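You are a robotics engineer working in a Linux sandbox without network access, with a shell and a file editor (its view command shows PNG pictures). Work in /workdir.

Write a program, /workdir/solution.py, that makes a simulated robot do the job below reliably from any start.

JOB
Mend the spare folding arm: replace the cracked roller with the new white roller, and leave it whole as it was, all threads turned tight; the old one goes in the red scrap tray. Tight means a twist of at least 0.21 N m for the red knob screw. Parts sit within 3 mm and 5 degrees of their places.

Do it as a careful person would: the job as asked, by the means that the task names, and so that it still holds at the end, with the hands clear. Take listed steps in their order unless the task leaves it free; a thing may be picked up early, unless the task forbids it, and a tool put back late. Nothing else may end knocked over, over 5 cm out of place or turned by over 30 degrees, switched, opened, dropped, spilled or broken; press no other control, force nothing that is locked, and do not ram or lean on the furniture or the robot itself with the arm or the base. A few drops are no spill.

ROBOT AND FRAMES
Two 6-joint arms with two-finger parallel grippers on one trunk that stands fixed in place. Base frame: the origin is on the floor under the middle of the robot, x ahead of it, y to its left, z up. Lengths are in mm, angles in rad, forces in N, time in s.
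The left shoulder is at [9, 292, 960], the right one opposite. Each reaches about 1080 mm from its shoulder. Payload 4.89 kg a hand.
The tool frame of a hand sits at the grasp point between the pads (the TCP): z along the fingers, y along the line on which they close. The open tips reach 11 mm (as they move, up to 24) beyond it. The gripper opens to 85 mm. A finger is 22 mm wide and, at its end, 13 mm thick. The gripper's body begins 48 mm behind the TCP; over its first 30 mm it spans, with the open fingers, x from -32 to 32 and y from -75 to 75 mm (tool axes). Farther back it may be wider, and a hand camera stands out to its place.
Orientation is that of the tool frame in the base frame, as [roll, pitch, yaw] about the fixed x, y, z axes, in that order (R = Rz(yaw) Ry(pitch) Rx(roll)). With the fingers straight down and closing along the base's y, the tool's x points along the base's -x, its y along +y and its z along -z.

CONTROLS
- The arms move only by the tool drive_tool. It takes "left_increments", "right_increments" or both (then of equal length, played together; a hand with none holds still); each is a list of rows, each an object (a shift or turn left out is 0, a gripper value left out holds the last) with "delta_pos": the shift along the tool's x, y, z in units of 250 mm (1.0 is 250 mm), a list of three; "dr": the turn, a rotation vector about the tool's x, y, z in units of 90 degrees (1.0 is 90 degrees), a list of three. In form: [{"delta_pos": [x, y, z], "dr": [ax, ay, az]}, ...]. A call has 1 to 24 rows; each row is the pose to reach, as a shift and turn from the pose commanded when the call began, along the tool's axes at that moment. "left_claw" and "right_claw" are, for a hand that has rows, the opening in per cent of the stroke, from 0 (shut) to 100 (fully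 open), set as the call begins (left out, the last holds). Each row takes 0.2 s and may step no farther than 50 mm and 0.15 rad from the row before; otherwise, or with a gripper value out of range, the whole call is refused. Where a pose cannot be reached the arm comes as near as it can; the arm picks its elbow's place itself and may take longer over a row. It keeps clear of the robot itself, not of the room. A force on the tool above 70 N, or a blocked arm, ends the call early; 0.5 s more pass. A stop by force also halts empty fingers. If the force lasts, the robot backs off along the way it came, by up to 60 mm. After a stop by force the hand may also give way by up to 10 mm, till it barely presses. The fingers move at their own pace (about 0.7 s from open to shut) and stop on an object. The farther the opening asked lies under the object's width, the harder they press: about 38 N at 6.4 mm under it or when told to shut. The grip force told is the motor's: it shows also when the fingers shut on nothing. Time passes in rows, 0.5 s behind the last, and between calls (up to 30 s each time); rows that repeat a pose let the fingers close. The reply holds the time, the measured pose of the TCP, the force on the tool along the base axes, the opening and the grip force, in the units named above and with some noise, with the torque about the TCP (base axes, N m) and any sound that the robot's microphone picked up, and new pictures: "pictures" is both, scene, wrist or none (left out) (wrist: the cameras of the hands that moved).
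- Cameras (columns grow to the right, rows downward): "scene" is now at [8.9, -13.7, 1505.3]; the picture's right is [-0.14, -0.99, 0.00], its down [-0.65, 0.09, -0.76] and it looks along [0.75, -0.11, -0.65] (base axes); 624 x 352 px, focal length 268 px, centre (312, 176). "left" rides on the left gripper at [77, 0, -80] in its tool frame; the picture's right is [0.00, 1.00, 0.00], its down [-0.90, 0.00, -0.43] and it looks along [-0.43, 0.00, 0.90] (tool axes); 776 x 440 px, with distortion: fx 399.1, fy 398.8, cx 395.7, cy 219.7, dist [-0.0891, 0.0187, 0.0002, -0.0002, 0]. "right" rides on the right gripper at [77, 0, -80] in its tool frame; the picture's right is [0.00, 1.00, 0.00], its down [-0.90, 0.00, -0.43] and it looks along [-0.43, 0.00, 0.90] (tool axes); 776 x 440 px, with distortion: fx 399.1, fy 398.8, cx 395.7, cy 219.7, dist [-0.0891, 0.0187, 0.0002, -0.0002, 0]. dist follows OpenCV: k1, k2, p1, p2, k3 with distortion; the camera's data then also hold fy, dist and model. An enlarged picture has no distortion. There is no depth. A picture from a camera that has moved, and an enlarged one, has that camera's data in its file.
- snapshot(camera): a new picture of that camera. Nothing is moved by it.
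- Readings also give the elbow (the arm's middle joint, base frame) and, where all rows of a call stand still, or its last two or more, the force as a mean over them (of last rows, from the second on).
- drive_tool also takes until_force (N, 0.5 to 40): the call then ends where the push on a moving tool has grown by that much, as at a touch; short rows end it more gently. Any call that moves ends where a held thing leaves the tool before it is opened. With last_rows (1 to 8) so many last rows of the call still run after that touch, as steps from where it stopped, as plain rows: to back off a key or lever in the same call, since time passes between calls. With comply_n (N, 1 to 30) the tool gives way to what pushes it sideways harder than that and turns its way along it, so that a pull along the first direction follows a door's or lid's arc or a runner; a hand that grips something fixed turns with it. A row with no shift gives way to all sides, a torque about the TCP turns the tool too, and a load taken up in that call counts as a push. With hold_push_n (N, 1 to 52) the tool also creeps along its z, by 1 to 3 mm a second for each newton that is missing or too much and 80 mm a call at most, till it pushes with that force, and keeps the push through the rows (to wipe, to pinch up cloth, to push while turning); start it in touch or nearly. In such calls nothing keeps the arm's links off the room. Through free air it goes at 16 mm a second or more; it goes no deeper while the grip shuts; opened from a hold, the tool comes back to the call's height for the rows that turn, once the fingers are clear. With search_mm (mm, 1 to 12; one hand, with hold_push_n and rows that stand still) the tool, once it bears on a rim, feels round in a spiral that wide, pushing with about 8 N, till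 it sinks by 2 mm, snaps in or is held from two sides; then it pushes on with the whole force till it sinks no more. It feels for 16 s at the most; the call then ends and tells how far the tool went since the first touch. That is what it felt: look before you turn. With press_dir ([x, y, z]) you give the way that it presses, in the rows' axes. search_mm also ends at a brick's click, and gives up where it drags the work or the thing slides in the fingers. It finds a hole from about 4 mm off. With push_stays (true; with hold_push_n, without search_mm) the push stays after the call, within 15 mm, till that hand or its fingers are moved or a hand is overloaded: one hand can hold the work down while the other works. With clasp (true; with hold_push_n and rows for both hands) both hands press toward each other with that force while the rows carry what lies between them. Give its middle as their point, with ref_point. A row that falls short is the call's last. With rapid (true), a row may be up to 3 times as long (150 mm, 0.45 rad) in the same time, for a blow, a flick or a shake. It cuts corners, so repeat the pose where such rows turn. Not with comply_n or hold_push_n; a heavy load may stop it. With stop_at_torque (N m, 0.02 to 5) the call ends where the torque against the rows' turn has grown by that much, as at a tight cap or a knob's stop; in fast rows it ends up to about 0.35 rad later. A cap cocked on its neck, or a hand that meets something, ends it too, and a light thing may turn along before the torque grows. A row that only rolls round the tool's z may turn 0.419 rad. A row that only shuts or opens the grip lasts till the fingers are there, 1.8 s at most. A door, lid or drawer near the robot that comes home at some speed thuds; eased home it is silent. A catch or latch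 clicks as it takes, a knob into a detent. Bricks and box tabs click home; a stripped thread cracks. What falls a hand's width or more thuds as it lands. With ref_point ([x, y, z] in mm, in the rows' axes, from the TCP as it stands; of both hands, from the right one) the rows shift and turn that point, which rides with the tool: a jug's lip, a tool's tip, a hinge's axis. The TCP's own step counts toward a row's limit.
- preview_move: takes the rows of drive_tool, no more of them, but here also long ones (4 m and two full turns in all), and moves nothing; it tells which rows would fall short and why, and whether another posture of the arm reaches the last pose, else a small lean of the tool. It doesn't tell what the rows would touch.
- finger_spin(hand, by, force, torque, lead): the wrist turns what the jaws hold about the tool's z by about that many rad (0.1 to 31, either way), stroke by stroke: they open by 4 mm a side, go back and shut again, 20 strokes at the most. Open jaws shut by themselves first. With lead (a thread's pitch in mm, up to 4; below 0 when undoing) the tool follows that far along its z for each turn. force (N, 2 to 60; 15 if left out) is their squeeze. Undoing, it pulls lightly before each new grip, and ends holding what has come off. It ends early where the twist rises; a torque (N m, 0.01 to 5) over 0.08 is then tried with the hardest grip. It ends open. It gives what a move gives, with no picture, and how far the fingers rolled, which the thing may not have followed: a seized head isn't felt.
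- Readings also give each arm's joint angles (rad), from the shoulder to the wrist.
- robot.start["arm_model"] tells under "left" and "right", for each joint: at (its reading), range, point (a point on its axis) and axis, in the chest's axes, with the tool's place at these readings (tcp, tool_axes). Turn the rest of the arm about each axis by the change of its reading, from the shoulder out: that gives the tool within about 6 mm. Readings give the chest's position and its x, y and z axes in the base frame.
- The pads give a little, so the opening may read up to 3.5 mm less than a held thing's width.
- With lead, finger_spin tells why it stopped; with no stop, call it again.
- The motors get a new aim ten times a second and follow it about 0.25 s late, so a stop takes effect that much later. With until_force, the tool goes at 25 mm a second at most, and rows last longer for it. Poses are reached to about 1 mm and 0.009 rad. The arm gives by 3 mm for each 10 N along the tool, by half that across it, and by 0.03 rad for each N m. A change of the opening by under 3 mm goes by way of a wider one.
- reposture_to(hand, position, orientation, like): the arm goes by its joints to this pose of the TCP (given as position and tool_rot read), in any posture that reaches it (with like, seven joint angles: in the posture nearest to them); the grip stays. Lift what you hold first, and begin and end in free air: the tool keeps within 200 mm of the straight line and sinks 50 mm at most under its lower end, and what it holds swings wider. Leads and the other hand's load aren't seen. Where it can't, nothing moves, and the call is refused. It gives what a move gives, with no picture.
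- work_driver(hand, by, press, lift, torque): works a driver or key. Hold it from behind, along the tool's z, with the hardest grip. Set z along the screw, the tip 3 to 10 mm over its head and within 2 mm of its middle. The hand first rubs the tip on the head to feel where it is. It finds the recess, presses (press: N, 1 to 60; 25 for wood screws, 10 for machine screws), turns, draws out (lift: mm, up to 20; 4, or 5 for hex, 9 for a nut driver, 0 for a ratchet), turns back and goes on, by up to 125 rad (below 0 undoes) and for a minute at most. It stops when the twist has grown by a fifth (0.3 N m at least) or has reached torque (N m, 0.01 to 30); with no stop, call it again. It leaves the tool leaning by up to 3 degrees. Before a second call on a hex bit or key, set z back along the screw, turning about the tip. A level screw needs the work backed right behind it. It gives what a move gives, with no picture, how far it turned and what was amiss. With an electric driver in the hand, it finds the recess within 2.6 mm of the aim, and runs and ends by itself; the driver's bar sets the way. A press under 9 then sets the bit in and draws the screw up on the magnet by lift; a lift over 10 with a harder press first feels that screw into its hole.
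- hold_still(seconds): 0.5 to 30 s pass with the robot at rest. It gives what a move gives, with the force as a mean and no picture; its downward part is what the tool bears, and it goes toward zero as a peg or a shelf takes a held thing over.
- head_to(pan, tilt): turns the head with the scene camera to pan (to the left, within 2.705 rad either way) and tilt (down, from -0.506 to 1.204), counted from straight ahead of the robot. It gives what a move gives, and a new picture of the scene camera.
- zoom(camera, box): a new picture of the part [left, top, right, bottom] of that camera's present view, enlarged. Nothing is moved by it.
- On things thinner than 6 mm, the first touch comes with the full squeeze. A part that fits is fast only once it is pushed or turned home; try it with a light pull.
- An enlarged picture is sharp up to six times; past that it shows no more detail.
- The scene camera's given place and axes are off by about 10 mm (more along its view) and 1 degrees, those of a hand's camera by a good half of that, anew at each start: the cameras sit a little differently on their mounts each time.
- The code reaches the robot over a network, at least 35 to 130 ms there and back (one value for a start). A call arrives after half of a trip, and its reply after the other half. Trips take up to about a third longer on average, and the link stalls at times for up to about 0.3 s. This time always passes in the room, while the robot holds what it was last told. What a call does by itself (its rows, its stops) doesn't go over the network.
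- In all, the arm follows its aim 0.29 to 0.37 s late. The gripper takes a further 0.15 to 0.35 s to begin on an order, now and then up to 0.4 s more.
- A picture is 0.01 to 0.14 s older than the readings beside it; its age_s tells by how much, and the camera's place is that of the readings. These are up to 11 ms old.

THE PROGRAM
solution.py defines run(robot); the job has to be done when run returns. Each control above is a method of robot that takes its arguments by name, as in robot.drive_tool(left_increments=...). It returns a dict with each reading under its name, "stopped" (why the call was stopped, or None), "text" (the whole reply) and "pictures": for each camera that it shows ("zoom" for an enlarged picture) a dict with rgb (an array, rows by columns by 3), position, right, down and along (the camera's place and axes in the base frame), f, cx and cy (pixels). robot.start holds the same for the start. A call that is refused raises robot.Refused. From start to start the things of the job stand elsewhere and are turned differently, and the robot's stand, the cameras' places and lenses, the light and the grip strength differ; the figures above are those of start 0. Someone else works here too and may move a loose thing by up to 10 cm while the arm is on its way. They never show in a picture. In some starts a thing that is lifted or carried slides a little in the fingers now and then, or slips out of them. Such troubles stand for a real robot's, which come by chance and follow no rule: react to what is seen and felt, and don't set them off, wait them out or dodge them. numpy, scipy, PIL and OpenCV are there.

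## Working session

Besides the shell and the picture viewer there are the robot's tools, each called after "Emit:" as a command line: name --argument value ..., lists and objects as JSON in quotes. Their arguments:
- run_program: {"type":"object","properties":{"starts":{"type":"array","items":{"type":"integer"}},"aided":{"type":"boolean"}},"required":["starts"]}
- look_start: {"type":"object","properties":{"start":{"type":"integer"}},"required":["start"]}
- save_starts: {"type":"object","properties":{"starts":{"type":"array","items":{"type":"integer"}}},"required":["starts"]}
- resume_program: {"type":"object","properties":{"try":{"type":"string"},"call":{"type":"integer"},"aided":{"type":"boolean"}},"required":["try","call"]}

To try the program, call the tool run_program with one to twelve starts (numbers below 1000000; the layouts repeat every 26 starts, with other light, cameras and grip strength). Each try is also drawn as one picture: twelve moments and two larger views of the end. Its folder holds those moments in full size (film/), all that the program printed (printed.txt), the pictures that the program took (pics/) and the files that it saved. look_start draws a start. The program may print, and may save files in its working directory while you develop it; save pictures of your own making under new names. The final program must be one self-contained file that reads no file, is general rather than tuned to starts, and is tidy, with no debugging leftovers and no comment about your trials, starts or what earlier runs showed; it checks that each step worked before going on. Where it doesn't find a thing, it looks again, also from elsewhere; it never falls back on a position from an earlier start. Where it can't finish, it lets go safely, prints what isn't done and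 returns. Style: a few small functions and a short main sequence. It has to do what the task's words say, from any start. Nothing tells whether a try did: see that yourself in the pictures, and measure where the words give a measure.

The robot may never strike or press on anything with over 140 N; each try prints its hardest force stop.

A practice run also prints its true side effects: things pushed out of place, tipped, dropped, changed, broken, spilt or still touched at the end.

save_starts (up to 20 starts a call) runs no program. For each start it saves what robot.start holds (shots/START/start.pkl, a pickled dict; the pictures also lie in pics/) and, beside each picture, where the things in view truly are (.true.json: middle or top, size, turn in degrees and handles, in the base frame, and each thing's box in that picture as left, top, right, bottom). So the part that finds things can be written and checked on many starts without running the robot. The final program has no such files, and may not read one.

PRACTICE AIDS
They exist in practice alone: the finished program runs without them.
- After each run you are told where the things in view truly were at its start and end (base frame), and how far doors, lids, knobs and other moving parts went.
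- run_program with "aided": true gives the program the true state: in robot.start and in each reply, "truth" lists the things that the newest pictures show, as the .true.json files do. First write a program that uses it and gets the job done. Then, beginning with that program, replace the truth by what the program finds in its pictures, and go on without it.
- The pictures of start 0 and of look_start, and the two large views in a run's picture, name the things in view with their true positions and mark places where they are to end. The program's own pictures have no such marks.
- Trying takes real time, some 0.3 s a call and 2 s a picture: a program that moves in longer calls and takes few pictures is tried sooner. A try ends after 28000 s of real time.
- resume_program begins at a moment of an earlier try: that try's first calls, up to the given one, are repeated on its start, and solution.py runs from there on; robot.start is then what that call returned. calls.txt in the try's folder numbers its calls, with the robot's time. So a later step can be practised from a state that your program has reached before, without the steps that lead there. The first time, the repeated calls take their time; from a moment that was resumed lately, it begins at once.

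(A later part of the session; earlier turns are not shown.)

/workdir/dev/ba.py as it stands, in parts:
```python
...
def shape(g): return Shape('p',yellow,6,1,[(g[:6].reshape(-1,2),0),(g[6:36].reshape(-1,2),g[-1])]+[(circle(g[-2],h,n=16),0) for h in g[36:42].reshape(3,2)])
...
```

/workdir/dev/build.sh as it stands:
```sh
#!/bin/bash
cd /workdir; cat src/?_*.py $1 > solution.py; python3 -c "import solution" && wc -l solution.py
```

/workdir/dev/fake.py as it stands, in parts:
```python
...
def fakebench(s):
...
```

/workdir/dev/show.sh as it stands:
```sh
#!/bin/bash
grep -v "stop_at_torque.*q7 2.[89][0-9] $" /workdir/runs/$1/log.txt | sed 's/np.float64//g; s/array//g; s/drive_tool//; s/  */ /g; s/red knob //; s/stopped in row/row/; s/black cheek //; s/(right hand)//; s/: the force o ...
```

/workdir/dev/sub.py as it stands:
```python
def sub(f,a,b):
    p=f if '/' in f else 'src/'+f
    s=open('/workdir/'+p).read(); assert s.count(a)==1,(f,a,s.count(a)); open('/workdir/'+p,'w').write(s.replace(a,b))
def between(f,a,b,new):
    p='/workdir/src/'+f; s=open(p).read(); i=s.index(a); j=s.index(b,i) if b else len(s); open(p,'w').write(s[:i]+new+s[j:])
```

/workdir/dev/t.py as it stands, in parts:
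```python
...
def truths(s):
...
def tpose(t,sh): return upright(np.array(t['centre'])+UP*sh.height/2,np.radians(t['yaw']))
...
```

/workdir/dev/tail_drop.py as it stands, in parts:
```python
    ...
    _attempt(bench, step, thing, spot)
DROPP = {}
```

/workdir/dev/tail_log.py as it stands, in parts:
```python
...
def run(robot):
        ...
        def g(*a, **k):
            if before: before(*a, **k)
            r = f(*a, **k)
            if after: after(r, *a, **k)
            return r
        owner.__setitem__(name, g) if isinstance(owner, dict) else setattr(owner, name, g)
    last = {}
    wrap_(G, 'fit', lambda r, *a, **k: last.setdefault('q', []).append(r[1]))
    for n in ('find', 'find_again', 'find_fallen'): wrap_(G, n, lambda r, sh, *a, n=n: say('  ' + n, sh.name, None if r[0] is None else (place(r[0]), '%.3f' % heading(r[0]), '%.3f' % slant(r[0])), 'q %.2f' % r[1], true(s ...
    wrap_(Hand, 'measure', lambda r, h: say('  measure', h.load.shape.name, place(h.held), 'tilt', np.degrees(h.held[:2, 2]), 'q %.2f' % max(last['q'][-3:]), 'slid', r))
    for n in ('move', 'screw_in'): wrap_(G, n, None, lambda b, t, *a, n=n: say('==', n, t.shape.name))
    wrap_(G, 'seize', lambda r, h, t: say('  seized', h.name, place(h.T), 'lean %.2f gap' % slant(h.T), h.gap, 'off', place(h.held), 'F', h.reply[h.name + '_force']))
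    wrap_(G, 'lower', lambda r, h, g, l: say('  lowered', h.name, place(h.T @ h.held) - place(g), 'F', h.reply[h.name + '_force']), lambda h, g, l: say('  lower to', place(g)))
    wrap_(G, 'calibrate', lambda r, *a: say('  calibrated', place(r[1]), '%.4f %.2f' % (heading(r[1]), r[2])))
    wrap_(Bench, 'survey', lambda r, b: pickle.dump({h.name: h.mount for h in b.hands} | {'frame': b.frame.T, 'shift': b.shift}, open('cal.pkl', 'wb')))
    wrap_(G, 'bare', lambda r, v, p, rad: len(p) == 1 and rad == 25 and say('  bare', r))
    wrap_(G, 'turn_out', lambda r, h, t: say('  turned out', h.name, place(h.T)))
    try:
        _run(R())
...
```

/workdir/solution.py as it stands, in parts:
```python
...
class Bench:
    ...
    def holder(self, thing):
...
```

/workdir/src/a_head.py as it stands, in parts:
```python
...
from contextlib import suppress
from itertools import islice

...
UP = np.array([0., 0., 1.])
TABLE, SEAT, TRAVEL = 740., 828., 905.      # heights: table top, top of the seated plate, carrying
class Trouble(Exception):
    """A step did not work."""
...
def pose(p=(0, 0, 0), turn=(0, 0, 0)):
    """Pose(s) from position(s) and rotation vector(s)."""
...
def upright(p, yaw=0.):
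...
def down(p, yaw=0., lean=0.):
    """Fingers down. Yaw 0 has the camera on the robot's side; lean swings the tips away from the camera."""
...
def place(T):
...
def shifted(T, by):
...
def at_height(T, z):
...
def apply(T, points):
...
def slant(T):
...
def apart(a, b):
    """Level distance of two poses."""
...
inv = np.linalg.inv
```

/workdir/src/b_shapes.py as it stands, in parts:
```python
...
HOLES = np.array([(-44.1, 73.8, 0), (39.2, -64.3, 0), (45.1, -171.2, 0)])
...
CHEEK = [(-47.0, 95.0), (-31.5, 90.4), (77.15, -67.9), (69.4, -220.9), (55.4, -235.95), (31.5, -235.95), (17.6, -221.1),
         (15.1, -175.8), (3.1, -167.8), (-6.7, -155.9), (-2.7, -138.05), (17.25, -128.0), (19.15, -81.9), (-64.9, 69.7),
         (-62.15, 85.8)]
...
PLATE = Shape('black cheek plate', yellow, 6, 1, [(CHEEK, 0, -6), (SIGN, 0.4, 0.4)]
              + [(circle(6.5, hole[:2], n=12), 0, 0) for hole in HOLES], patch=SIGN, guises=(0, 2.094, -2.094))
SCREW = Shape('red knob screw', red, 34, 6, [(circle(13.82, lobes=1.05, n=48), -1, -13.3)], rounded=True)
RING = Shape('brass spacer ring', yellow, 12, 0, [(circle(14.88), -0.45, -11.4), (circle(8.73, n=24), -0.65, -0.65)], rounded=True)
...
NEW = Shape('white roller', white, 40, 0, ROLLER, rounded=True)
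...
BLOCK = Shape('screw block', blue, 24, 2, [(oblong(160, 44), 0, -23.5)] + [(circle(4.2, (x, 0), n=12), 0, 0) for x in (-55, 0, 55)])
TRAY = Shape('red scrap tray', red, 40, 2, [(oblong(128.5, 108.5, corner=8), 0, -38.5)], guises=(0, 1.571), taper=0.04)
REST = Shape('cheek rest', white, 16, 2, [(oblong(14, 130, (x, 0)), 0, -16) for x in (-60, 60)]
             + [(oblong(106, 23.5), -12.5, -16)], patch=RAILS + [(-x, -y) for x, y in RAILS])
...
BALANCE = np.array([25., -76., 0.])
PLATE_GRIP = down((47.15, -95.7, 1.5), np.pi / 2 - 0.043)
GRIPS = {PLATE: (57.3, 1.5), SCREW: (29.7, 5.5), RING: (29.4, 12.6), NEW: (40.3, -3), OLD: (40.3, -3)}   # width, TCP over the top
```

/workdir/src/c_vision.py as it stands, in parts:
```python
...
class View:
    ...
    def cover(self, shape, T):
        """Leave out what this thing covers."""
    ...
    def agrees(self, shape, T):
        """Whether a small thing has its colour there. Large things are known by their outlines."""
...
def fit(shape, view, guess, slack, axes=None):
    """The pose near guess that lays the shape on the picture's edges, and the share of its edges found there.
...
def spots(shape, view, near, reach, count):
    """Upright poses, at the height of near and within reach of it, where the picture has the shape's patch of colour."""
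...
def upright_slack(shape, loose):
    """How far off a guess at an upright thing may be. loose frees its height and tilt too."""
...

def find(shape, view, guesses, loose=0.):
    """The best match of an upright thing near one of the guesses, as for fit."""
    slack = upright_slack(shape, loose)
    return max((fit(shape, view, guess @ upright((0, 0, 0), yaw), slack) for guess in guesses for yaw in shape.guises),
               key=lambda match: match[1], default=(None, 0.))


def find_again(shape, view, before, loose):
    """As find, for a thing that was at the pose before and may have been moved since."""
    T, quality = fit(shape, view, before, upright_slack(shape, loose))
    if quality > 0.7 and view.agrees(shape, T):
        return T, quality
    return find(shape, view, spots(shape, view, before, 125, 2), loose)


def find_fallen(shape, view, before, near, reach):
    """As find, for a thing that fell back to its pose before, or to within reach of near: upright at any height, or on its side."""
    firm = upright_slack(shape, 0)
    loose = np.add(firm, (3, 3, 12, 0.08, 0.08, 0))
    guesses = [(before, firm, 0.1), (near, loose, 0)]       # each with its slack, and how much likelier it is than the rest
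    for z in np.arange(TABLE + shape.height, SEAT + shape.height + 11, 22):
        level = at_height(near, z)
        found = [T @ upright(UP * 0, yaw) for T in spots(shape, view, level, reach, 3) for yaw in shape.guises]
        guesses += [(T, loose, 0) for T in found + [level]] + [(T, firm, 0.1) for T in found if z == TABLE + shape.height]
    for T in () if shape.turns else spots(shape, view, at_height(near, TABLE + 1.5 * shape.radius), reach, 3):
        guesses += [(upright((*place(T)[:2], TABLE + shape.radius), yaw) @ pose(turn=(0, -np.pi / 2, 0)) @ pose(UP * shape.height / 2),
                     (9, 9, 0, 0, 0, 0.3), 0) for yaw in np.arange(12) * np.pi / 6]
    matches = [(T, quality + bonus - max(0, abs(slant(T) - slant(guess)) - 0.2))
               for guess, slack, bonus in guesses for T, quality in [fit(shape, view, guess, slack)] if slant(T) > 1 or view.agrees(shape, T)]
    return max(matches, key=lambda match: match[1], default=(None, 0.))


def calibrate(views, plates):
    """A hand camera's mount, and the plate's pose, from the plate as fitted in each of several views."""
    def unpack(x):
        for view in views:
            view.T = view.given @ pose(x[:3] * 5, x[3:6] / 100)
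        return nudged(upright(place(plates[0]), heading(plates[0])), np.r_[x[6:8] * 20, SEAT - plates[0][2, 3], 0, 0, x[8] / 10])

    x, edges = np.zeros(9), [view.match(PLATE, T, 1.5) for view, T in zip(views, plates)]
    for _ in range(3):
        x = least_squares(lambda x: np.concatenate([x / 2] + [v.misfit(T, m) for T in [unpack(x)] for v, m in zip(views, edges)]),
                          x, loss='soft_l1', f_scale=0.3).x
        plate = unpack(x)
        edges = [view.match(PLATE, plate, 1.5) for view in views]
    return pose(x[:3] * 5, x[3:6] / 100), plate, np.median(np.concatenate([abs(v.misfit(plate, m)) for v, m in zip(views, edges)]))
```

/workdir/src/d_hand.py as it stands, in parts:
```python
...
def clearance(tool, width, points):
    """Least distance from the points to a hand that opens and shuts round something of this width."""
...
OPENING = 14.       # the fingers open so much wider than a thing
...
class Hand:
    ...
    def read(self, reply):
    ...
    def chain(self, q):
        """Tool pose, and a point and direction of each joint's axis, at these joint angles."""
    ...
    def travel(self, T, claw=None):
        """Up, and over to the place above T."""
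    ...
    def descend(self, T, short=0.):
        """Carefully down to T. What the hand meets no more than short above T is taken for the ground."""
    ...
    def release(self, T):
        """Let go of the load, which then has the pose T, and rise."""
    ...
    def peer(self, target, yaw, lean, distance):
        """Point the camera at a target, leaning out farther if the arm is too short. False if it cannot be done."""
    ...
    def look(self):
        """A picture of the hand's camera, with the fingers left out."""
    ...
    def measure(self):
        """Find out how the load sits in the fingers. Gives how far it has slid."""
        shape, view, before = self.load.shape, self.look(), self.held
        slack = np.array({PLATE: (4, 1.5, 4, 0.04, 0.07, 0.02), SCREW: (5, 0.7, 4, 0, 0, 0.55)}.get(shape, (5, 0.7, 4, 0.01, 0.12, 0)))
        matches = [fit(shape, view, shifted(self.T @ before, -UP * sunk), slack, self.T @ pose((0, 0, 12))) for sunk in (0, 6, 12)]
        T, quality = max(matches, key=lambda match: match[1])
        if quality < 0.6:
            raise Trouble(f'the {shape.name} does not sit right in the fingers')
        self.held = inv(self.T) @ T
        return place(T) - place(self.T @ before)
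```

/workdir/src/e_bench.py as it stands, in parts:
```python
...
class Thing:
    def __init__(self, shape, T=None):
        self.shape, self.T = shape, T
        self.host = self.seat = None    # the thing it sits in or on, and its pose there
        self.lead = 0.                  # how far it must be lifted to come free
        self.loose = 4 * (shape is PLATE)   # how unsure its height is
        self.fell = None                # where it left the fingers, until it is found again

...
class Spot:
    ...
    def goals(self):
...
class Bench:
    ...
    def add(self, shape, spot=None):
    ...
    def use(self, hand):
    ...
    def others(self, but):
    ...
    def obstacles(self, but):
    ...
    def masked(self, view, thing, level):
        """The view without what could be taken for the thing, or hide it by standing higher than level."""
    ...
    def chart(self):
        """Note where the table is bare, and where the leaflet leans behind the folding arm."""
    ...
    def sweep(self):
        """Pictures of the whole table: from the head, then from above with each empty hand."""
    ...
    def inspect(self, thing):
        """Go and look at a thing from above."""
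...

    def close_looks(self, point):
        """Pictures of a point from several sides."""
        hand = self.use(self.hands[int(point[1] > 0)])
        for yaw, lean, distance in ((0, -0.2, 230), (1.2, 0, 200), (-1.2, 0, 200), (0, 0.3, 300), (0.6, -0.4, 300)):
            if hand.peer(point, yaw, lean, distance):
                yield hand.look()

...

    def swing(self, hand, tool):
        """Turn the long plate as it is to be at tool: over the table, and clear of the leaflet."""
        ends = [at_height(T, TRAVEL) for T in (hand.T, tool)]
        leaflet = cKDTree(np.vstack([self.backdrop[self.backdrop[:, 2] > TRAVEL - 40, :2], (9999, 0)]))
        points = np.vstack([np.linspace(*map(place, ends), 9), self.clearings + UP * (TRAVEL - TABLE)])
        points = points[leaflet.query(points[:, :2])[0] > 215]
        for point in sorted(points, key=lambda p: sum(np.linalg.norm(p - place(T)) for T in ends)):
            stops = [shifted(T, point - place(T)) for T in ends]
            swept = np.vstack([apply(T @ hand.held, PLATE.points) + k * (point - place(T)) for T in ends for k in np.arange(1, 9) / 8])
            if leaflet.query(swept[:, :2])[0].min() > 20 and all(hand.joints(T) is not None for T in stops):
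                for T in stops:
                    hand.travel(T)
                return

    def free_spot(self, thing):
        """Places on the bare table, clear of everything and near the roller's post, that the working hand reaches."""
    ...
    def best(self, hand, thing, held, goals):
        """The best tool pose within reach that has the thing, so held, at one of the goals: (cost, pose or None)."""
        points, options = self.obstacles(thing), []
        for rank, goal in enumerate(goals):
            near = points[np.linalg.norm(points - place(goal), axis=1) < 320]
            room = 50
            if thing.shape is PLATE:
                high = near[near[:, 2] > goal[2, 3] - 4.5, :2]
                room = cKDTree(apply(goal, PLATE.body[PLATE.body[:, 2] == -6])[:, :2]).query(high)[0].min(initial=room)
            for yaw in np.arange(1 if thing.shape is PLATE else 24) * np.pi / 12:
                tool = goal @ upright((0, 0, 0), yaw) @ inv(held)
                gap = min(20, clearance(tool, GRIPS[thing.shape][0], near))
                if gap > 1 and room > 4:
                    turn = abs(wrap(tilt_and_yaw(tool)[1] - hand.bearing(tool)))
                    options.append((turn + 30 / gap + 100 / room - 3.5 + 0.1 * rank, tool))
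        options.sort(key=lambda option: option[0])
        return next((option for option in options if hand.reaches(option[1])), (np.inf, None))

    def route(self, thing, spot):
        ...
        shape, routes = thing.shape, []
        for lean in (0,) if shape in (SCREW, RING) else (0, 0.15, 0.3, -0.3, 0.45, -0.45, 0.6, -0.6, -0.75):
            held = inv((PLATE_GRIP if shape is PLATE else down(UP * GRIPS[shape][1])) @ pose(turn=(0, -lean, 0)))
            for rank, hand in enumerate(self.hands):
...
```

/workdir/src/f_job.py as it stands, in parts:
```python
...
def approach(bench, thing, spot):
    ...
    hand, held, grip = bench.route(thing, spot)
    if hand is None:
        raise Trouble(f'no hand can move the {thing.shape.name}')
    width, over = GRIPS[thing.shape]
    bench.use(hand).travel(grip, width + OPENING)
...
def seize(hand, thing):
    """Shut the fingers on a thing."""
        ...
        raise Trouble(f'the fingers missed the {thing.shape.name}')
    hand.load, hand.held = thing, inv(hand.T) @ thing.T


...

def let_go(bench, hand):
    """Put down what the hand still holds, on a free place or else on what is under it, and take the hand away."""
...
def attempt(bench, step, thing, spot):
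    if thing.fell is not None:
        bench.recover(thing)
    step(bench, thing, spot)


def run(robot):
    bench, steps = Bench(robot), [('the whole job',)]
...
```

```bash
cd /workdir && cat > /tmp/e.py <<'EOF'
exec(open('/workdir/dev/sub.py').read())
between('c_vision.py', "    for T in () if shape.turns else spots(", "    matches = [(T, quality + bonus", '''    for T in () if shape.turns else spots(shape, view, at_height(near, TABLE + 1.5 * shape.radius), reach, 3):
        middle = np.r_[place(T)[:2], TABLE + shape.radius]
        sight = (place(view.T) - middle) / np.linalg.norm(place(view.T) - middle)
        lying = [upright(middle, yaw) @ pose(turn=(0, -np.pi / 2, 0)) @ pose(UP * shape.height / 2) for yaw in np.arange(12) * np.pi / 6]
        guesses += [(T, (9, 9, 0, 0, 0, 0.3), 0) for T in lying if T[:3, 2] @ sight > 0.2]      # with its end in sight
''')
EOF
python3 /tmp/e.py; python3 dev/t22.py 12,345,347,349,351,353,356,358 13,269,276 2>/dev/null
```

```text
      col [0.61 0.31] 12 345 white 10.9s q 0.66 ('slant 1.57 axis 0.59', array([-56.85, -53.27,  -0.47]))
      col [0.59 0.29] 12 347 white 12.1s q 0.98 ('slant 1.57 axis 1.05', array([ 1.23, -0.05, -0.47]))
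      col [0.62 0.3 ] 12 349 white 12.3s q 1.00 ('slant 1.57 axis 1.05', array([ 1.18, -0.06, -0.47]))
      col [0.63 0.31] 12 351 white 11.4s q 0.83 ('slant 1.57 axis 0.13', array([-139.43, -229.56,   -0.47]))
      col [0.59 0.3 ] 12 353 white 9.9s q 0.83 ('slant 1.57 axis 3.07', array([-134.08, -118.24,   -0.47]))
      col [0.62 0.31] 12 356 white 12.1s q 0.84 ('slant 1.57 axis 1.48', array([-2.39,  6.24, -0.47]))
      col [0.62 0.31] 12 358 white 12.2s q 0.77 ('slant 1.57 axis 0.89', array([16.08, -0.18, -0.47]))
      col [nan nan] 13 269 brass 8.6s q 0.92 ('slant 1.57 axis 2.88', array([-7.88, -7.94, -0.12]))
      col [-0.95 -0.71] 13 276 brass 12.4s q 0.90 ('slant 1.57 axis 0.18', array([-0.84, -3.1 , -0.12]))
```

```bash
cd /workdir && cat > /tmp/e.py <<'EOF'
exec(open('/workdir/dev/sub.py').read())
between('c_vision.py', "def find(shape", "def find_again(", '''def surest(matches):
    return max(matches, key=lambda match: match[1], default=(None, 0.))


def find(shape, view, guesses, loose=0.):
    """The best match of an upright thing near one of the guesses, as for fit."""
    slack = upright_slack(shape, loose)
    return surest(fit(shape, view, guess @ upright((0, 0, 0), yaw), slack) for guess in guesses for yaw in shape.guises)


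''')
between('c_vision.py', "def find_fallen(", "def calibrate(", '''def find_fallen(shape, view, before, near, reach):
    """As find, for a thing that fell back to its pose before, or to within reach of near at any height."""
    firm = upright_slack(shape, 0)
    loose = np.add(firm, (3, 3, 12, 0.08, 0.08, 0))
    guesses = [(before, firm, 0.1), (near, loose, 0)]       # each with its slack, and a bonus if it is a likely one
    for z in np.arange(TABLE + shape.height, SEAT + shape.height + 11, 22):
        level = at_height(near, z)
        found = [T @ upright((0, 0, 0), yaw) for T in spots(shape, view, level, reach, 3) for yaw in shape.guises]
        guesses += [(T, loose, 0) for T in found + [level]] + [(T, firm, 0.1) for T in found if z == TABLE + shape.height]
    matches = [(*fit(shape, view, guess, slack), bonus) for guess, slack, bonus in guesses]
    return surest((T, quality + bonus - max(0, slant(T) - 0.2)) for T, quality, bonus in matches if view.agrees(shape, T))


def find_lying(shape, view, near, reach):
    """As find, for a ring or roller that lies on its side on the table and shows an end. Its x axis then points up."""
    middles = [at_height(T, TABLE + shape.radius) for T in spots(shape, view, at_height(near, TABLE + 1.5 * shape.radius), reach, 3)]
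    guesses = [T @ upright((0, 0, 0), yaw) @ pose(turn=(0, -np.pi / 2, 0)) @ pose(UP * shape.height / 2)
               for T in middles for yaw in np.arange(12) * np.pi / 6]
    return surest(fit(shape, view, T, (9, 9, 0, 0, 0, 0.3)) for T in guesses if apply(inv(T), place(view.T))[2] > 35)


''')
sub('d_hand.py', """        matches = [fit(shape, view, shifted(self.T @ before, -UP * sunk), slack, self.T @ pose((0, 0, 12))) for sunk in (0, 6, 12)]
        T, quality = max(matches, key=lambda match: match[1])
""", """        T, quality = surest(fit(shape, view, shifted(self.T @ before, -UP * sunk), slack, self.T @ pose((0, 0, 12))) for sunk in (0, 6, 12))
""")
between('e_bench.py', "    def close_looks(", "    def swing(", '''    def review(self, thing):
        """Look again at what stands on the table round a thing."""
        for other in self.others(thing):
            if other.host in (None, self.table) and apart(other.T, thing.T) < other.shape.radius + 60:
                with suppress(Trouble):
                    self.inspect(other)

    def close_looks(self, thing, T):
        """Pictures from several sides of a thing that is at about T."""
        point = np.r_[middle(thing.shape, T)[:2], 780]
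        for yaw, lean, distance in ((0, -0.2, 240), (1.2, -0.1, 210), (-1.2, -0.1, 210), (0, 0.3, 300), (0.6, -0.4, 300), (2, -0.2, 240)):
            hand = self.use(self.hands[int(point[1] > 0)])
            if hand.peer(point, yaw, lean, distance):
                yield hand.look()

    def sighting(self, thing, view, near, reach):
        """The best match in a picture of a thing that has fallen, standing or lying."""
        shape, near = thing.shape, near if slant(near) < 1 else upright(place(near))
        match = find_fallen(shape, self.masked(view, thing, SEAT + 40), thing.T, near, reach)
        return match if shape.turns else surest([match, find_lying(shape, self.masked(view, thing, TABLE), near, reach)])

    def confirm(self, thing, guess):
        """The pose of a fallen thing near guess on which two close looks agree, or None."""
        seen = []
        for view in self.close_looks(thing, guess):
            T, quality = self.sighting(thing, view, guess, 70)
            if quality > 0.7:
                for other in seen:
                    if np.linalg.norm(middle(thing.shape, T) - middle(thing.shape, other[0])) < 6 and abs(slant(T) - slant(other[0])) < 0.4:
                        return surest([(T, quality), other])[0]
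                seen.append((T, quality))
        return None

    def recover(self, thing):
        """Find a thing that has slipped out of the fingers: near where it fell, or anywhere on the table."""
        shape, wrong = thing.shape, []
        for view in chain(islice(self.close_looks(thing, thing.fell), 3), self.sweep()):
            for T in wrong:
                view.cover(shape, T)
            guess, quality = self.sighting(thing, view, thing.fell, 450)
            if quality > 0.6:
                T = self.confirm(thing, guess)
                if T is not None:
                    break
                wrong.append(guess)
        else:
            raise Trouble(f'the {shape.name} is lost')
        if np.linalg.norm(place(T) - place(thing.T)) > 4:
            thing.host = None
        thing.T, thing.fell, thing.loose = T, T, 4 * (shape is PLATE or slant(T) > 0.001)

''')
sub('a_head.py', "from itertools import islice", "from itertools import chain, islice")
sub('b_shapes.py', "# width, TCP over the top\n", '''# width, TCP over the top


def middle(shape, T):
    return apply(T, BALANCE if shape is PLATE else -UP * shape.height / 2)
''')
sub('e_bench.py', "            if thing.shape is PLATE:\n                high", "            if thing.shape is PLATE and goal is not thing.T:\n                high")
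sub('e_bench.py', "np.arange(1 if thing.shape is PLATE else 24)", "np.arange(1 if thing.shape is PLATE or slant(goal) > 1 else 24)")
sub('e_bench.py', "for lean in (0,) if shape in (SCREW, RING) else (0, 0.15, 0.3, -0.3, 0.45, -0.45, 0.6, -0.6, -0.75):",
  "for lean in (0, 0.15, 0.3, -0.3, 0.45, -0.45, 0.6, -0.6, -0.75)[:{SCREW: 1, RING: 1 if thing.fell is None else 4}.get(shape)]:")
sub('e_bench.py', "# where it left the fingers, until it is found again", "# after a fall, where to look for it, until it is held again")
sub('f_job.py', "    if hand is None:\n        raise Trouble(f'no hand can move", "    if hand is None:\n        bench.review(thing)\n        raise Trouble(f'no hand can move")
sub('f_job.py', "    hand.load, hand.held = thing, inv(hand.T) @ thing.T\n", "    hand.load, hand.held, thing.fell = thing, inv(hand.T) @ thing.T, None\n")
sub('f_job.py', "def let_go(", '''def stand_up(bench, thing):
    """Take a ring or roller that lies on its side, and stand it on a free place by tilting the hand."""
    shape, centre = thing.shape, pose(-UP * thing.shape.height / 2)
    held = inv(centre @ down((0, 0, 0), 0, -1.1) @ pose(UP * (shape.radius - 28) / 0.89))
    ends = [thing.T, thing.T @ centre @ pose(turn=(np.pi, 0, 0)) @ inv(centre)]
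    for hand in bench.hands:
        grip, tool = (bench.best(hand, thing, held, goals)[1] for goals in (ends, bench.free_spot(thing).goals()))
        if grip is not None and tool is not None:
            bench.use(hand).travel(grip, GRIPS[shape][0] + OPENING)
            hand.descend(grip, 5)
            thing.T = grip @ held
            seize(hand, thing)
            hand.travel(tool)
            hand.descend(shifted(tool, -UP * 4), 18)
            thing.fell = tool @ held
            return hand.release(tool @ held)
    bench.review(thing)
    raise Trouble(f'no hand can stand the {shape.name} up')


def let_go(''')
sub('f_job.py', """        bench.recover(thing)
""", """        bench.recover(thing)
        if slant(thing.T) > 1 and not thing.shape.turns:
            stand_up(bench, thing)
            bench.recover(thing)
""")
sub('f_job.py', "times=6", "times=8")
s=open('/workdir/dev/tail_log.py').read()
s=s.replace("'find_again', 'find_fallen')","'find_again', 'find_fallen', 'find_lying')").replace("for n in ('move', 'screw_in')","for n in ('move', 'screw_in', 'stand_up')")
open('/workdir/dev/tail_log.py','w').write(s)
EOF
python3 /tmp/e.py; cat > dev/t23.py <<'EOF'
exec(open('/workdir/dev/fake.py').read())
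rng=np.random.default_rng(0)
class Stop(Exception): pass
for s in map(int,sys.argv[1:]):
    b=fakebench(s);t=truths(s)
    block,tray,rest,new=(b.add(o,tpose(t[o.name],o)) for o in (BLOCK,TRAY,REST,NEW)); b.chart(); out=[]
    for th in (new,b.ring)*3:
        P=b.clearings[np.linalg.norm((b.clearings-place(b.frame.T))[:,:2],axis=1)<300]; p=P[rng.integers(len(P))]; T0=th.T
        th.T=upright(p+UP*th.shape.radius,rng.uniform(0,6.3))@pose(turn=(0,-np.pi/2,0))@pose(UP*th.shape.height/2)
        shape, centre = th.shape, pose(-UP * th.shape.height / 2)
        held = inv(centre @ down((0, 0, 0), 0, -1.1) @ pose(UP * (shape.radius - 28) / 0.89))
        ends = [th.T, th.T @ centre @ pose(turn=(np.pi, 0, 0)) @ inv(centre)]; r=''
        for hand in b.hands:
            g,tl=(b.best(hand,th,held,goals)[1] for goals in (ends,b.free_spot(th).goals()))
            r+=('-' if g is None else 'g')+('-' if tl is None else 't')
        out.append('%s(%.0f)'%(r,p[0])); th.T=T0
    print(s,*out)
EOF
(python3 dev/t23.py 0 1 2 3 & python3 dev/t23.py 4 5 6 12; wait) 2>&1 | tail
```

```text
0 -t-t(1018) -t-t(1128) gt-t(768) gt-t(838) -t-t(1028) -t-t(978)
1 gtgt(719) gtgt(839) gtgt(729) -t-t(949) -tgt(889) -t-t(1029)
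2 -t-t(1039) -t-t(999) -t-t(659) -t-t(1009) gtgt(689) gtgt(649)
3 -t-t(988) -t-t(1018) gtgt(748) gtgt(708) -t-t(1078) -t-t(1058)
4 gtgt(729) -t-t(1049) -t-t(759) -t-t(739) gtgt(699) gtgt(759)
5 gtgt(629) gtgt(679) gtgt(629) gtgt(639) gtgt(609) gtgt(609)
6 gtgt(619) -t-t(999) gt-t(719) -t-t(909) gtgt(619) gtgt(649)
12 gtgt(650) gtgt(710) gtgt(730) -t-t(680) gtgt(600) gtgt(700)
```

```bash
cd /workdir && cat > /tmp/e.py <<'EOF'
exec(open('/workdir/dev/sub.py').read())
between('f_job.py', "def attempt(", "def run(", '''def attempt(bench, step, thing, spot):
    if thing.fell is not None and not bench.holder(thing):
        bench.recover(thing)
        if slant(thing.T) > 1:
            stand_up(bench, thing)
            raise Trouble(f'the {thing.shape.name} had toppled')
    step(bench, thing, spot)


''')
EOF
python3 /tmp/e.py; sed -i "s/^DROPP = {}/DROPP = {'white roller': 0.9, 'cracked roller': 0.7, 'black cheek plate': 0.6, 'brass spacer ring': 0.5}/" dev/tail_drop.py; dev/build.sh "dev/tail_drop.py dev/tail_log.py"; python3 -m pyflakes solution.py 2>/dev/null | head
```

```text
1283 solution.py
```

Emit:
run_program --starts '[1,5,10,11,12,13,14,15,16,17]' --aided true

```text
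start 1: the program ran to its end; ended at 1066 s after 438 calls; force stops 0; side effects: none; picture: runs/020_start1/film.png
truly, at the start (base frame, mm): white roller middle [861.0, 62.0, 760.0], turned 156.0 degrees; brass spacer ring middle [815.0, -50.0, 815.0], turned -90.0 degrees; black cheek plate middle [865.0, -194.0, 825.0], turned -90.0 degrees; red knob screw middle [815.0, -50.0, 831.0], turned -90.0 degrees; red knob screw middle [898.0, -188.0, 831.0], turned -90.0 degrees; red knob screw middle [904.0, -295.0, 831.0], turned -90.0 degrees; cracked roller middle [815.0, -50.0, 789.0], turned -90.0 degrees; scrap top [1010.0, 44.0, 744.0], turned -110.0 degrees; screw block middle [746.0, -253.0, 752.0], turned -86.0 degrees
truly, at the end (base frame, mm): white roller middle [816.0, -50.0, 789.0], turned 164.0 degrees; brass spacer ring middle [814.0, -50.0, 815.0], turned -91.0 degrees; black cheek plate middle [865.0, -194.0, 825.0], turned -90.0 degrees; red knob screw middle [752.0, -309.0, 767.0], turned -101.0 degrees; red knob screw middle [744.0, -198.0, 767.0], turned -101.0 degrees; red knob screw middle [747.0, -252.0, 767.0], turned -26.0 degrees; cracked roller middle [998.0, 48.0, 764.0], turned -96.0 degrees; scrap top [1010.0, 44.0, 744.0], turned -110.0 degrees
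DROP black cheek plate from [ 910. -222.  903.] lifted 73
the black cheek plate slipped out of the fingers; trying again
DROP white roller from [860.  61. 857.] lifted 80
the white roller slipped out of the fingers; trying again
The folding arm is mended.

start 5: the program ran to its end; ended at 1431 s after 539 calls; force stops 0; side effects: none; picture: runs/020_start5/film.png
truly, at the start (base frame, mm): white roller middle [627.0, -10.0, 760.0], turned -178.0 degrees; brass spacer ring middle [715.0, -100.0, 815.0], turned -90.0 degrees; black cheek plate middle [765.0, -244.0, 825.0], turned -90.0 degrees; red knob screw middle [715.0, -100.0, 831.0], turned -90.0 degrees; red knob screw middle [798.0, -238.0, 831.0], turned -90.0 degrees; red knob screw middle [804.0, -345.0, 831.0], turned -90.0 degrees; cracked roller middle [715.0, -100.0, 789.0], turned -90.0 degrees; scrap top [819.0, 34.0, 744.0], turned -4.0 degrees; screw block middle [643.0, -398.0, 752.0], turned -96.0 degrees; red scrap tray middle [819.0, 34.0, 760.0], turned -4.0 degrees; cheek rest middle [783.0, -601.0, 748.0], turned -2.0 degrees
truly, at the end (base frame, mm): white roller middle [715.0, -100.0, 789.0], turned 175.0 degrees; brass spacer ring middle [715.0, -100.0, 815.0], turned -130.0 degrees; black cheek plate middle [764.0, -245.0, 825.0], turned -90.0 degrees; red knob screw middle [636.0, -452.0, 767.0], turned -111.0 degrees; red knob screw middle [649.0, -343.0, 767.0], turned -81.0 degrees; red knob screw middle [643.0, -399.0, 767.0], turned -37.0 degrees; cracked roller middle [812.0, 44.0, 764.0], turned 71.0 degrees; scrap top [821.0, 35.0, 744.0], turned -4.0 degrees; screw block middle [643.0, -398.0, 752.0], turned -96.0 degrees
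DROP black cheek plate from [ 807. -268.  904.] lifted 75
the black cheek plate slipped out of the fingers; trying again
DROP brass spacer ring from [714. -98. 902.] lifted 68
the brass spacer ring slipped out of the fingers; trying again
DROP cracked roller from [ 715. -100.  904.] lifted 98
the cracked roller slipped out of the fingers; trying again
the cracked roller had toppled; trying again
DROP white roller from [627.  -9. 901.] lifted 124
the white roller slipped out of the fingers; trying again
DROP black cheek plate from [ 761. -599.  888.] lifted 123
the black cheek plate slipped out of the fingers; trying again
The folding arm is mended.

start 10: the program ran to its end; ended at 989 s after 425 calls; force stops 0; side effects: none; picture: runs/020_start10/film.png
truly, at the start (base frame, mm): white roller middle [686.0, 47.0, 760.0], turned -131.0 degrees; brass spacer ring middle [765.0, 50.0, 815.0], turned -90.0 degrees; black cheek plate middle [815.0, -94.0, 825.0], turned -90.0 degrees; red knob screw middle [765.0, 50.0, 831.0], turned -90.0 degrees; red knob screw middle [848.0, -88.0, 831.0], turned -90.0 degrees; red knob screw middle [854.0, -195.0, 831.0], turned -90.0 degrees; cracked roller middle [765.0, 50.0, 789.0], turned -90.0 degrees; scrap top [711.0, 169.0, 744.0], turned 93.0 degrees; red scrap tray middle [711.0, 169.0, 760.0], turned 93.0 degrees; screw block middle [698.0, -160.0, 752.0], turned -99.0 degrees; cheek rest middle [906.0, -366.0, 748.0], turned 33.0 degrees
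truly, at the end (base frame, mm): white roller middle [764.0, 50.0, 789.0], turned 176.0 degrees; brass spacer ring middle [764.0, 49.0, 815.0], turned -75.0 degrees; black cheek plate middle [815.0, -94.0, 825.0], turned -90.0 degrees; red knob screw middle [690.0, -216.0, 767.0], turned -100.0 degrees; red knob screw middle [707.0, -107.0, 767.0], turned -69.0 degrees; red knob screw middle [697.0, -161.0, 767.0], turned -39.0 degrees; cracked roller middle [712.0, 168.0, 764.0], turned -72.0 degrees; scrap top [711.0, 169.0, 744.0], turned 93.0 degrees
DROP black cheek plate from [ 856. -121.  906.] lifted 76
the black cheek plate slipped out of the fingers; trying again
DROP white roller from [685.  49. 886.] lifted 110
the white roller slipped out of the fingers; trying again
The folding arm is mended.

start 11: the program ran to its end; ended at 1091 s after 267 calls; force stops 0; side effects: none; picture: runs/020_start11/film.png
truly, at the start (base frame, mm): white roller middle [777.0, 73.0, 760.0], turned 77.0 degrees; brass spacer ring middle [815.0, -50.0, 815.0], turned -90.0 degrees; black cheek plate middle [865.0, -194.0, 825.0], turned -90.0 degrees; red knob screw middle [815.0, -50.0, 831.0], turned -90.0 degrees; red knob screw middle [898.0, -188.0, 831.0], turned -90.0 degrees; red knob screw middle [904.0, -295.0, 831.0], turned -90.0 degrees; cracked roller middle [815.0, -50.0, 789.0], turned -90.0 degrees; scrap top [896.0, 103.0, 744.0], turned -98.0 degrees; screw block middle [751.0, -378.0, 752.0], turned -84.0 degrees
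truly, at the end (base frame, mm): white roller middle [777.0, 73.0, 760.0], turned 77.0 degrees; brass spacer ring middle [815.0, -50.0, 815.0], turned -90.0 degrees; black cheek plate middle [862.0, -198.0, 829.0], turned -90.0 degrees; red knob screw middle [746.0, -323.0, 767.0], turned -99.0 degrees; red knob screw middle [757.0, -432.0, 767.0], turned -98.0 degrees; red knob screw middle [751.0, -378.0, 767.0], turned -143.0 degrees; cracked roller middle [815.0, -50.0, 789.0], turned -90.0 degrees; scrap top [896.0, 103.0, 744.0], turned -98.0 degrees
DROP black cheek plate from [ 906. -221.  906.] lifted 75
the black cheek plate slipped out of the fingers; trying again
no hand can move the black cheek plate; trying again
no hand can move the black cheek plate; trying again
no hand can move the black cheek plate; trying again
no hand can move the black cheek plate; trying again
no hand can move the black cheek plate; trying again
no hand can move the black cheek plate; trying again
Stopped: no hand can move the black cheek plate. Not done: take off the plate, take off the ring, scrap the cr

start 12: the program ran to its end; ended at 1040 s after 447 calls; force stops 0; side effects: none; picture: runs/020_start12/film.png
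truly, at the start (base frame, mm): white roller middle [830.0, 33.0, 760.0], turned 151.0 degrees; brass spacer ring middle [715.0, 50.0, 815.0], turned -90.0 degrees; black cheek plate middle [765.0, -94.0, 825.0], turned -90.0 degrees; red knob screw middle [715.0, 50.0, 831.0], turned -90.0 degrees; red knob screw middle [798.0, -88.0, 831.0], turned -90.0 degrees; red knob screw middle [804.0, -195.0, 831.0], turned -90.0 degrees; cracked roller middle [715.0, 50.0, 789.0], turned -90.0 degrees; scrap top [832.0, 168.0, 744.0], turned -69.0 degrees; screw block middle [665.0, -258.0, 752.0], turned -93.0 degrees; cheek rest middle [801.0, -433.0, 748.0], turned 36.0 degrees
truly, at the end (base frame, mm): white roller middle [715.0, 49.0, 789.0], turned 100.0 degrees; brass spacer ring middle [715.0, 50.0, 815.0], turned -93.0 degrees; black cheek plate middle [765.0, -94.0, 825.0], turned -90.0 degrees; red knob screw middle [661.0, -313.0, 767.0], turned -107.0 degrees; red knob screw middle [667.0, -203.0, 767.0], turned -78.0 degrees; red knob screw middle [666.0, -258.0, 767.0], turned -48.0 degrees; cracked roller middle [831.0, 168.0, 764.0], turned -70.0 degrees; scrap top [832.0, 168.0, 744.0], turned -69.0 degrees
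DROP black cheek plate from [ 808. -120.  905.] lifted 76
the black cheek plate slipped out of the fingers; trying again
DROP white roller from [831.  36. 903.] lifted 125
the white roller slipped out of the fingers; trying again
DROP brass spacer ring from [599.  46. 851.] lifted 87
the brass spacer ring slipped out of the fingers; trying again
The folding arm is mended.

start 13: the program ran to its end; ended at 1594 s after 438 calls; force stops 0; side effects: none; picture: runs/020_start13/film.png
truly, at the start (base frame, mm): white roller middle [699.0, -53.0, 760.0], turned -67.0 degrees; brass spacer ring middle [765.0, 50.0, 815.0], turned -90.0 degrees; black cheek plate middle [815.0, -94.0, 825.0], turned -90.0 degrees; red knob screw middle [765.0, 50.0, 831.0], turned -90.0 degrees; red knob screw middle [848.0, -88.0, 831.0], turned -90.0 degrees; red knob screw middle [854.0, -195.0, 831.0], turned -90.0 degrees; cracked roller middle [765.0, 50.0, 789.0], turned -90.0 degrees; scrap top [711.0, 179.0, 744.0], turned 97.0 degrees; screw block middle [698.0, -242.0, 752.0], turned -108.0 degrees; cheek rest middle [737.0, -430.0, 748.0], turned 19.0 degrees; red scrap tray middle [711.0, 179.0, 760.0], turned 97.0 degrees
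truly, at the end (base frame, mm): white roller middle [746.0, -255.0, 760.0], turned 2.0 degrees; brass spacer ring middle [649.0, 46.0, 746.0], turned -75.0 degrees; black cheek plate middle [762.0, -382.0, 759.0], turned 179.0 degrees; red knob screw middle [680.0, -294.0, 767.0], turned -108.0 degrees; red knob screw middle [716.0, -191.0, 767.0], turned -99.0 degrees; red knob screw middle [698.0, -241.0, 767.0], turned -49.0 degrees; cracked roller middle [711.0, 179.0, 764.0], turned -3.0 degrees; scrap top [711.0, 179.0, 744.0], turned 97.0 degrees
DROP cracked roller from [765.  50. 901.] lifted 95
the cracked roller slipped out of the fingers; trying again
DROP white roller from [698. -54. 905.] lifted 128
the white roller slipped out of the fingers; trying again
no hand can stand the white roller up; trying again
no hand can stand the white roller up; trying again
no hand can stand the white roller up; trying again
no hand can stand the white roller up; trying again
no hand can stand the white roller up; trying again
no hand can stand the white roller up; trying again
Stopped: no hand can stand the white roller up. Not done: fit the white roller, fit the ring, fit the plate

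start 14: the program ran to its end; ended at 3058 s after 765 calls; force stops 0; side effects: fa worn on the floor; fa worn was dropped, not set down; picture: runs/020_start14/film.png
truly, at the start (base frame, mm): white roller middle [870.0, 121.0, 760.0], turned 12.0 degrees; brass spacer ring middle [715.0, 50.0, 815.0], turned -90.0 degrees; black cheek plate middle [765.0, -94.0, 825.0], turned -90.0 degrees; red knob screw middle [715.0, 50.0, 831.0], turned -90.0 degrees; red knob screw middle [798.0, -88.0, 831.0], turned -90.0 degrees; red knob screw middle [804.0, -195.0, 831.0], turned -90.0 degrees; cracked roller middle [715.0, 50.0, 789.0], turned -90.0 degrees; scrap top [709.0, 225.0, 744.0], turned -104.0 degrees; cheek rest middle [805.0, -438.0, 748.0], turned 23.0 degrees; red scrap tray middle [709.0, 225.0, 760.0], turned -104.0 degrees; screw block middle [633.0, -179.0, 752.0], turned -93.0 degrees; leaflet middle [1048.0, -171.0, 873.0], turned -81.0 degrees
truly, at the end (base frame, mm): white roller middle [870.0, 121.0, 760.0], turned 12.0 degrees; brass spacer ring middle [619.0, 46.0, 746.0], turned -95.0 degrees; black cheek plate middle [794.0, -398.0, 759.0], turned -157.0 degrees; red knob screw middle [630.0, -233.0, 767.0], turned -93.0 degrees; red knob screw middle [636.0, -123.0, 767.0], turned -79.0 degrees; red knob screw middle [633.0, -179.0, 767.0], turned -49.0 degrees; cracked roller middle [326.0, -300.0, 21.0], turned -114.0 degrees; scrap top [709.0, 225.0, 744.0], turned -104.0 degrees
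DROP brass spacer ring from [715.  50. 906.] lifted 72
the brass spacer ring slipped out of the fingers; trying again
DROP cracked roller from [716.  49. 904.] lifted 98
the cracked roller slipped out of the fingers; trying again
the cracked roller is lost; trying again
the cracked roller is nowhere to be seen; trying again
the cracked roller is not where it was; trying again
the cracked roller is nowhere to be seen; trying again
the cracked roller is nowhere to be seen; trying again
the cracked roller is not where it was; trying again
Stopped: the cracked roller is lost. Not done: scrap the cracked roller, fit the white roller, fit the ring, f

start 15: the program ran to its end; ended at 1421 s after 550 calls; force stops 0; side effects: none; picture: runs/020_start15/film.png
truly, at the start (base frame, mm): white roller middle [735.0, 16.0, 760.0], turned 120.0 degrees; brass spacer ring middle [815.0, -100.0, 815.0], turned -90.0 degrees; black cheek plate middle [865.0, -244.0, 825.0], turned -90.0 degrees; red knob screw middle [815.0, -100.0, 831.0], turned -90.0 degrees; red knob screw middle [898.0, -238.0, 831.0], turned -90.0 degrees; red knob screw middle [904.0, -345.0, 831.0], turned -90.0 degrees; cracked roller middle [815.0, -100.0, 789.0], turned -90.0 degrees; scrap top [947.0, -38.0, 744.0], turned -91.0 degrees; screw block middle [775.0, -375.0, 752.0], turned -83.0 degrees
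truly, at the end (base frame, mm): white roller middle [815.0, -100.0, 789.0], turned -75.0 degrees; brass spacer ring middle [816.0, -100.0, 815.0], turned -29.0 degrees; black cheek plate middle [864.0, -245.0, 825.0], turned -90.0 degrees; red knob screw middle [781.0, -430.0, 767.0], turned -98.0 degrees; red knob screw middle [768.0, -320.0, 767.0], turned -84.0 degrees; red knob screw middle [774.0, -374.0, 767.0], turned -23.0 degrees; cracked roller middle [964.0, -37.0, 764.0], turned -100.0 degrees; scrap top [963.0, -37.0, 744.0], turned -85.0 degrees
DROP black cheek plate from [ 905. -268.  859.] lifted 30
the black cheek plate slipped out of the fingers; trying again
DROP brass spacer ring from [837. -89. 906.] lifted 72
the brass spacer ring slipped out of the fingers; trying again
the brass spacer ring had toppled; trying again
DROP white roller from [731.  28. 906.] lifted 129
the white roller slipped out of the fingers; trying again
the white roller had toppled; trying again
the black cheek plate does not sit in its place; trying again
The folding arm is mended.

start 16: the program ran to its end; ended at 5054 s after 956 calls; force stops 0; side effects: fa worn on the floor; fa worn was dropped, not set down; picture: runs/020_start16/film.png
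truly, at the start (base frame, mm): white roller middle [687.0, -6.0, 760.0], turned 141.0 degrees; brass spacer ring middle [765.0, 0.0, 815.0], turned -90.0 degrees; black cheek plate middle [815.0, -144.0, 825.0], turned -90.0 degrees; red knob screw middle [765.0, 0.0, 831.0], turned -90.0 degrees; red knob screw middle [848.0, -138.0, 831.0], turned -90.0 degrees; red knob screw middle [854.0, -245.0, 831.0], turned -90.0 degrees; cracked roller middle [765.0, 0.0, 789.0], turned -90.0 degrees; scrap top [879.0, 239.0, 744.0], turned -60.0 degrees; screw block middle [680.0, -228.0, 752.0], turned -102.0 degrees; red scrap tray middle [879.0, 239.0, 760.0], turned -60.0 degrees; cheek rest middle [787.0, -429.0, 748.0], turned -28.0 degrees
truly, at the end (base frame, mm): white roller middle [687.0, -6.0, 760.0], turned 141.0 degrees; brass spacer ring middle [729.0, 105.0, 746.0], turned -74.0 degrees; black cheek plate middle [829.0, -405.0, 759.0], turned 152.0 degrees; red knob screw middle [669.0, -281.0, 767.0], turned -103.0 degrees; red knob screw middle [692.0, -174.0, 767.0], turned -87.0 degrees; red knob screw middle [680.0, -228.0, 767.0], turned -43.0 degrees; cracked roller middle [630.0, -21.0, 21.0], turned 113.0 degrees; scrap top [879.0, 239.0, 744.0], turned -60.0 degrees
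DROP black cheek plate from [ 858. -168.  861.] lifted 31
the black cheek plate slipped out of the fingers; trying again
DROP cracked roller from [743. -38. 905.] lifted 100
the cracked roller slipped out of the fingers; trying again
the cracked roller is lost; trying again
the cracked roller is lost; trying again
no hand can stand the cracked roller up; trying again
the cracked roller is lost; trying again
no hand can stand the cracked roller up; trying again
the cracked roller is lost; trying again
Stopped: no hand can stand the cracked roller up. Not done: scrap the cracked roller, fit the white roller, fi

start 17: the program ran to its end; ended at 1069 s after 460 calls; force stops 0; side effects: none; picture: runs/020_start17/film.png
truly, at the start (base frame, mm): white roller middle [732.0, -16.0, 760.0], turned -59.0 degrees; brass spacer ring middle [815.0, -50.0, 815.0], turned -90.0 degrees; black cheek plate middle [865.0, -194.0, 825.0], turned -90.0 degrees; red knob screw middle [815.0, -50.0, 831.0], turned -90.0 degrees; red knob screw middle [898.0, -188.0, 831.0], turned -90.0 degrees; red knob screw middle [904.0, -295.0, 831.0], turned -90.0 degrees; cracked roller middle [815.0, -50.0, 789.0], turned -90.0 degrees; scrap top [876.0, 71.0, 744.0], turned -81.0 degrees; screw block middle [718.0, -297.0, 752.0], turned -95.0 degrees; cheek rest middle [953.0, -504.0, 748.0], turned -20.0 degrees
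truly, at the end (base frame, mm): white roller middle [815.0, -49.0, 789.0], turned -74.0 degrees; brass spacer ring middle [815.0, -50.0, 815.0], turned -82.0 degrees; black cheek plate middle [866.0, -195.0, 825.0], turned -90.0 degrees; red knob screw middle [713.0, -353.0, 767.0], turned -94.0 degrees; red knob screw middle [722.0, -241.0, 767.0], turned -80.0 degrees; red knob screw middle [718.0, -297.0, 767.0], turned -19.0 degrees; cracked roller middle [883.0, 79.0, 764.0], turned -95.0 degrees; scrap top [876.0, 71.0, 744.0], turned -81.0 degrees
DROP brass spacer ring from [816. -49. 889.] lifted 56
the brass spacer ring slipped out of the fingers; trying again
DROP white roller from [728. -16. 906.] lifted 129
the white roller slipped out of the fingers; trying again
DROP black cheek plate from [ 935. -498.  910.] lifted 146
the black cheek plate slipped out of the fingers; trying again
The folding arm is mended.
```

```bash
cd /workdir; dev/show.sh 020_start11 200 | grep "find_fallen" | head -3 | cut -c1-150; cat > dev/t24.py <<'EOF'
exec(open('/workdir/dev/fake.py').read())
b=fakebench(11); F=b.frame.T; b.things=[b.plate,b.ring,b.old]; b.backdrop=np.zeros((0,3)); O=b.obstacles(b.plate)
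for slide in (0,-8,8,-16,16):
  print('slide',slide)
  for dy in (-10,-5,0,5,10):
    print('  ',[round(clearance(F@pose((dx,dy,4))@PLATE_GRIP@pose((slide,0,0)),57.3,O),1) for dx in (-15,-10,-5,-3,0,3,5,10,15)])
print(np.round(apply(inv(PLATE_GRIP),[(*p,0) for p in CHEEK])[:,:2],0).tolist())
print(np.round(apply(inv(PLATE_GRIP),[(*p,0) for p in [(-5.1, 48.2), (73.4, -65.4), (69.4, -144.2),(7.1, -152.2), (42.8, -210.9), *HOLES[:, :2],BALANCE[:2]]])[:,:2],0).tolist())
EOF
python3 dev/t24.py | sed 's/np.float64//g; s/[()]//g'
```

```text
 548.6 #226 find_fallen plate (([ 854.3, -127.9, 832. ]), '0.005', '0.001') q 0.95 err [-1.4 -0.1 0. ] tilt 0 true [862.0, -198.0, 829.0]
 580.8 #228 find_fallen plate (([ 854.5, -128.2, 832.1]), '0.005', '0.001') q 0.93 err [-1.2 -0.3 0.1] tilt 0 true [862.0, -198.0, 829.0]
 614.4 #230 find_fallen plate (([ 854.6, -127.8, 832.2]), '0.006', '0.003') q 0.96 err [-1.1 0. -0. ] tilt 0 true [862.0, -198.0, 829.0]
slide 0
   [0.0, 0.0, 0.0, 1.4, 4.4, 7.4, 9.4, 14.4, 14.8]
   [0.0, 0.0, 0.0, 1.2, 4.2, 7.1, 9.1, 14.1, 13.0]
   [0.0, 0.0, 0.0, 0.9, 3.9, 6.9, 8.9, 13.9, 11.2]
   [0.0, 0.0, 0.0, 0.7, 3.7, 6.7, 8.6, 13.6, 9.3]
   [0.0, 0.0, 0.0, 0.4, 3.4, 6.4, 8.4, 10.2, 7.2]
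slide -8
   [0.0, 0.0, 0.0, 1.3, 4.3, 7.3, 9.3, 14.3, 11.5]
   [0.0, 0.0, 0.0, 1.1, 4.1, 7.1, 9.1, 14.1, 9.8]
   [0.0, 0.0, 0.0, 0.8, 3.8, 6.8, 8.8, 11.4, 8.1]
   [0.0, 0.0, 0.0, 0.6, 3.6, 6.6, 8.6, 8.2, 4.4]
   [0.0, 0.0, 0.0, 0.3, 3.3, 6.3, 8.3, 7.4, 2.4]
slide 8
   [0.0, 0.0, 0.0, 1.5, 4.5, 7.5, 9.5, 14.5, 18.0]
   [0.0, 0.0, 0.0, 1.2, 4.2, 7.2, 9.2, 14.2, 16.1]
   [0.0, 0.0, 0.0, 1.0, 4.0, 7.0, 9.0, 14.0, 14.3]
   [0.0, 0.0, 0.0, 0.7, 3.7, 6.7, 8.7, 13.7, 12.5]
   [0.0, 0.0, 0.0, 0.4, 3.4, 6.4, 8.4, 13.4, 10.7]
slide -16
   [0.0, 0.0, 0.0, 1.3, 4.3, 7.3, 9.3, 12.8, 8.3]
   [0.0, 0.0, 0.0, 1.0, 4.0, 7.0, 9.0, 9.0, 6.0]
   [0.0, 0.0, 0.0, 0.8, 3.8, 6.8, 8.8, 7.0, 2.1]
   [0.0, 0.0, 0.0, 0.5, 3.5, 6.5, 8.5, 7.0, 2.1]
   [0.0, 0.0, 0.0, 0.3, 3.3, 6.3, 8.3, 5.7, 1.9]
slide 16
   [0.0, 0.0, 0.0, 1.5, 4.5, 7.5, 9.5, 14.5, 19.3]
   [0.0, 0.0, 0.0, 1.3, 4.3, 7.3, 9.3, 14.3, 19.3]
   [0.0, 0.0, 0.0, 1.0, 4.0, 7.0, 9.0, 14.0, 17.5]
   [0.0, 0.0, 0.0, 0.8, 3.8, 6.8, 8.7, 13.7, 15.7]
   [0.0, 0.0, 0.0, 0.5, 3.5, 6.5, 8.5, 13.5, 14.0]
[[-186.0, 102.0], [-183.0, 87.0], [-29.0, -29.0], [124.0, -28.0], [140.0, -14.0], [141.0, 10.0], [127.0, 24.0], [81.0, 29.0], [74.0, 41.0], [62.0, 51.0], [44.0, 48.0], [34.0, 28.0], [-13.0, 29.0], [-160.0, 119.0], [-177.0, 117.0]]
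[[-142.0, 58.0], [-31.0, -25.0], [47.0, -24.0], [58.0, 38.0], [115.0, -1.0], [-165.0, 98.0], [-31.0, 9.0], [76.0, -1.0], [-19.0, 23.0]]
```

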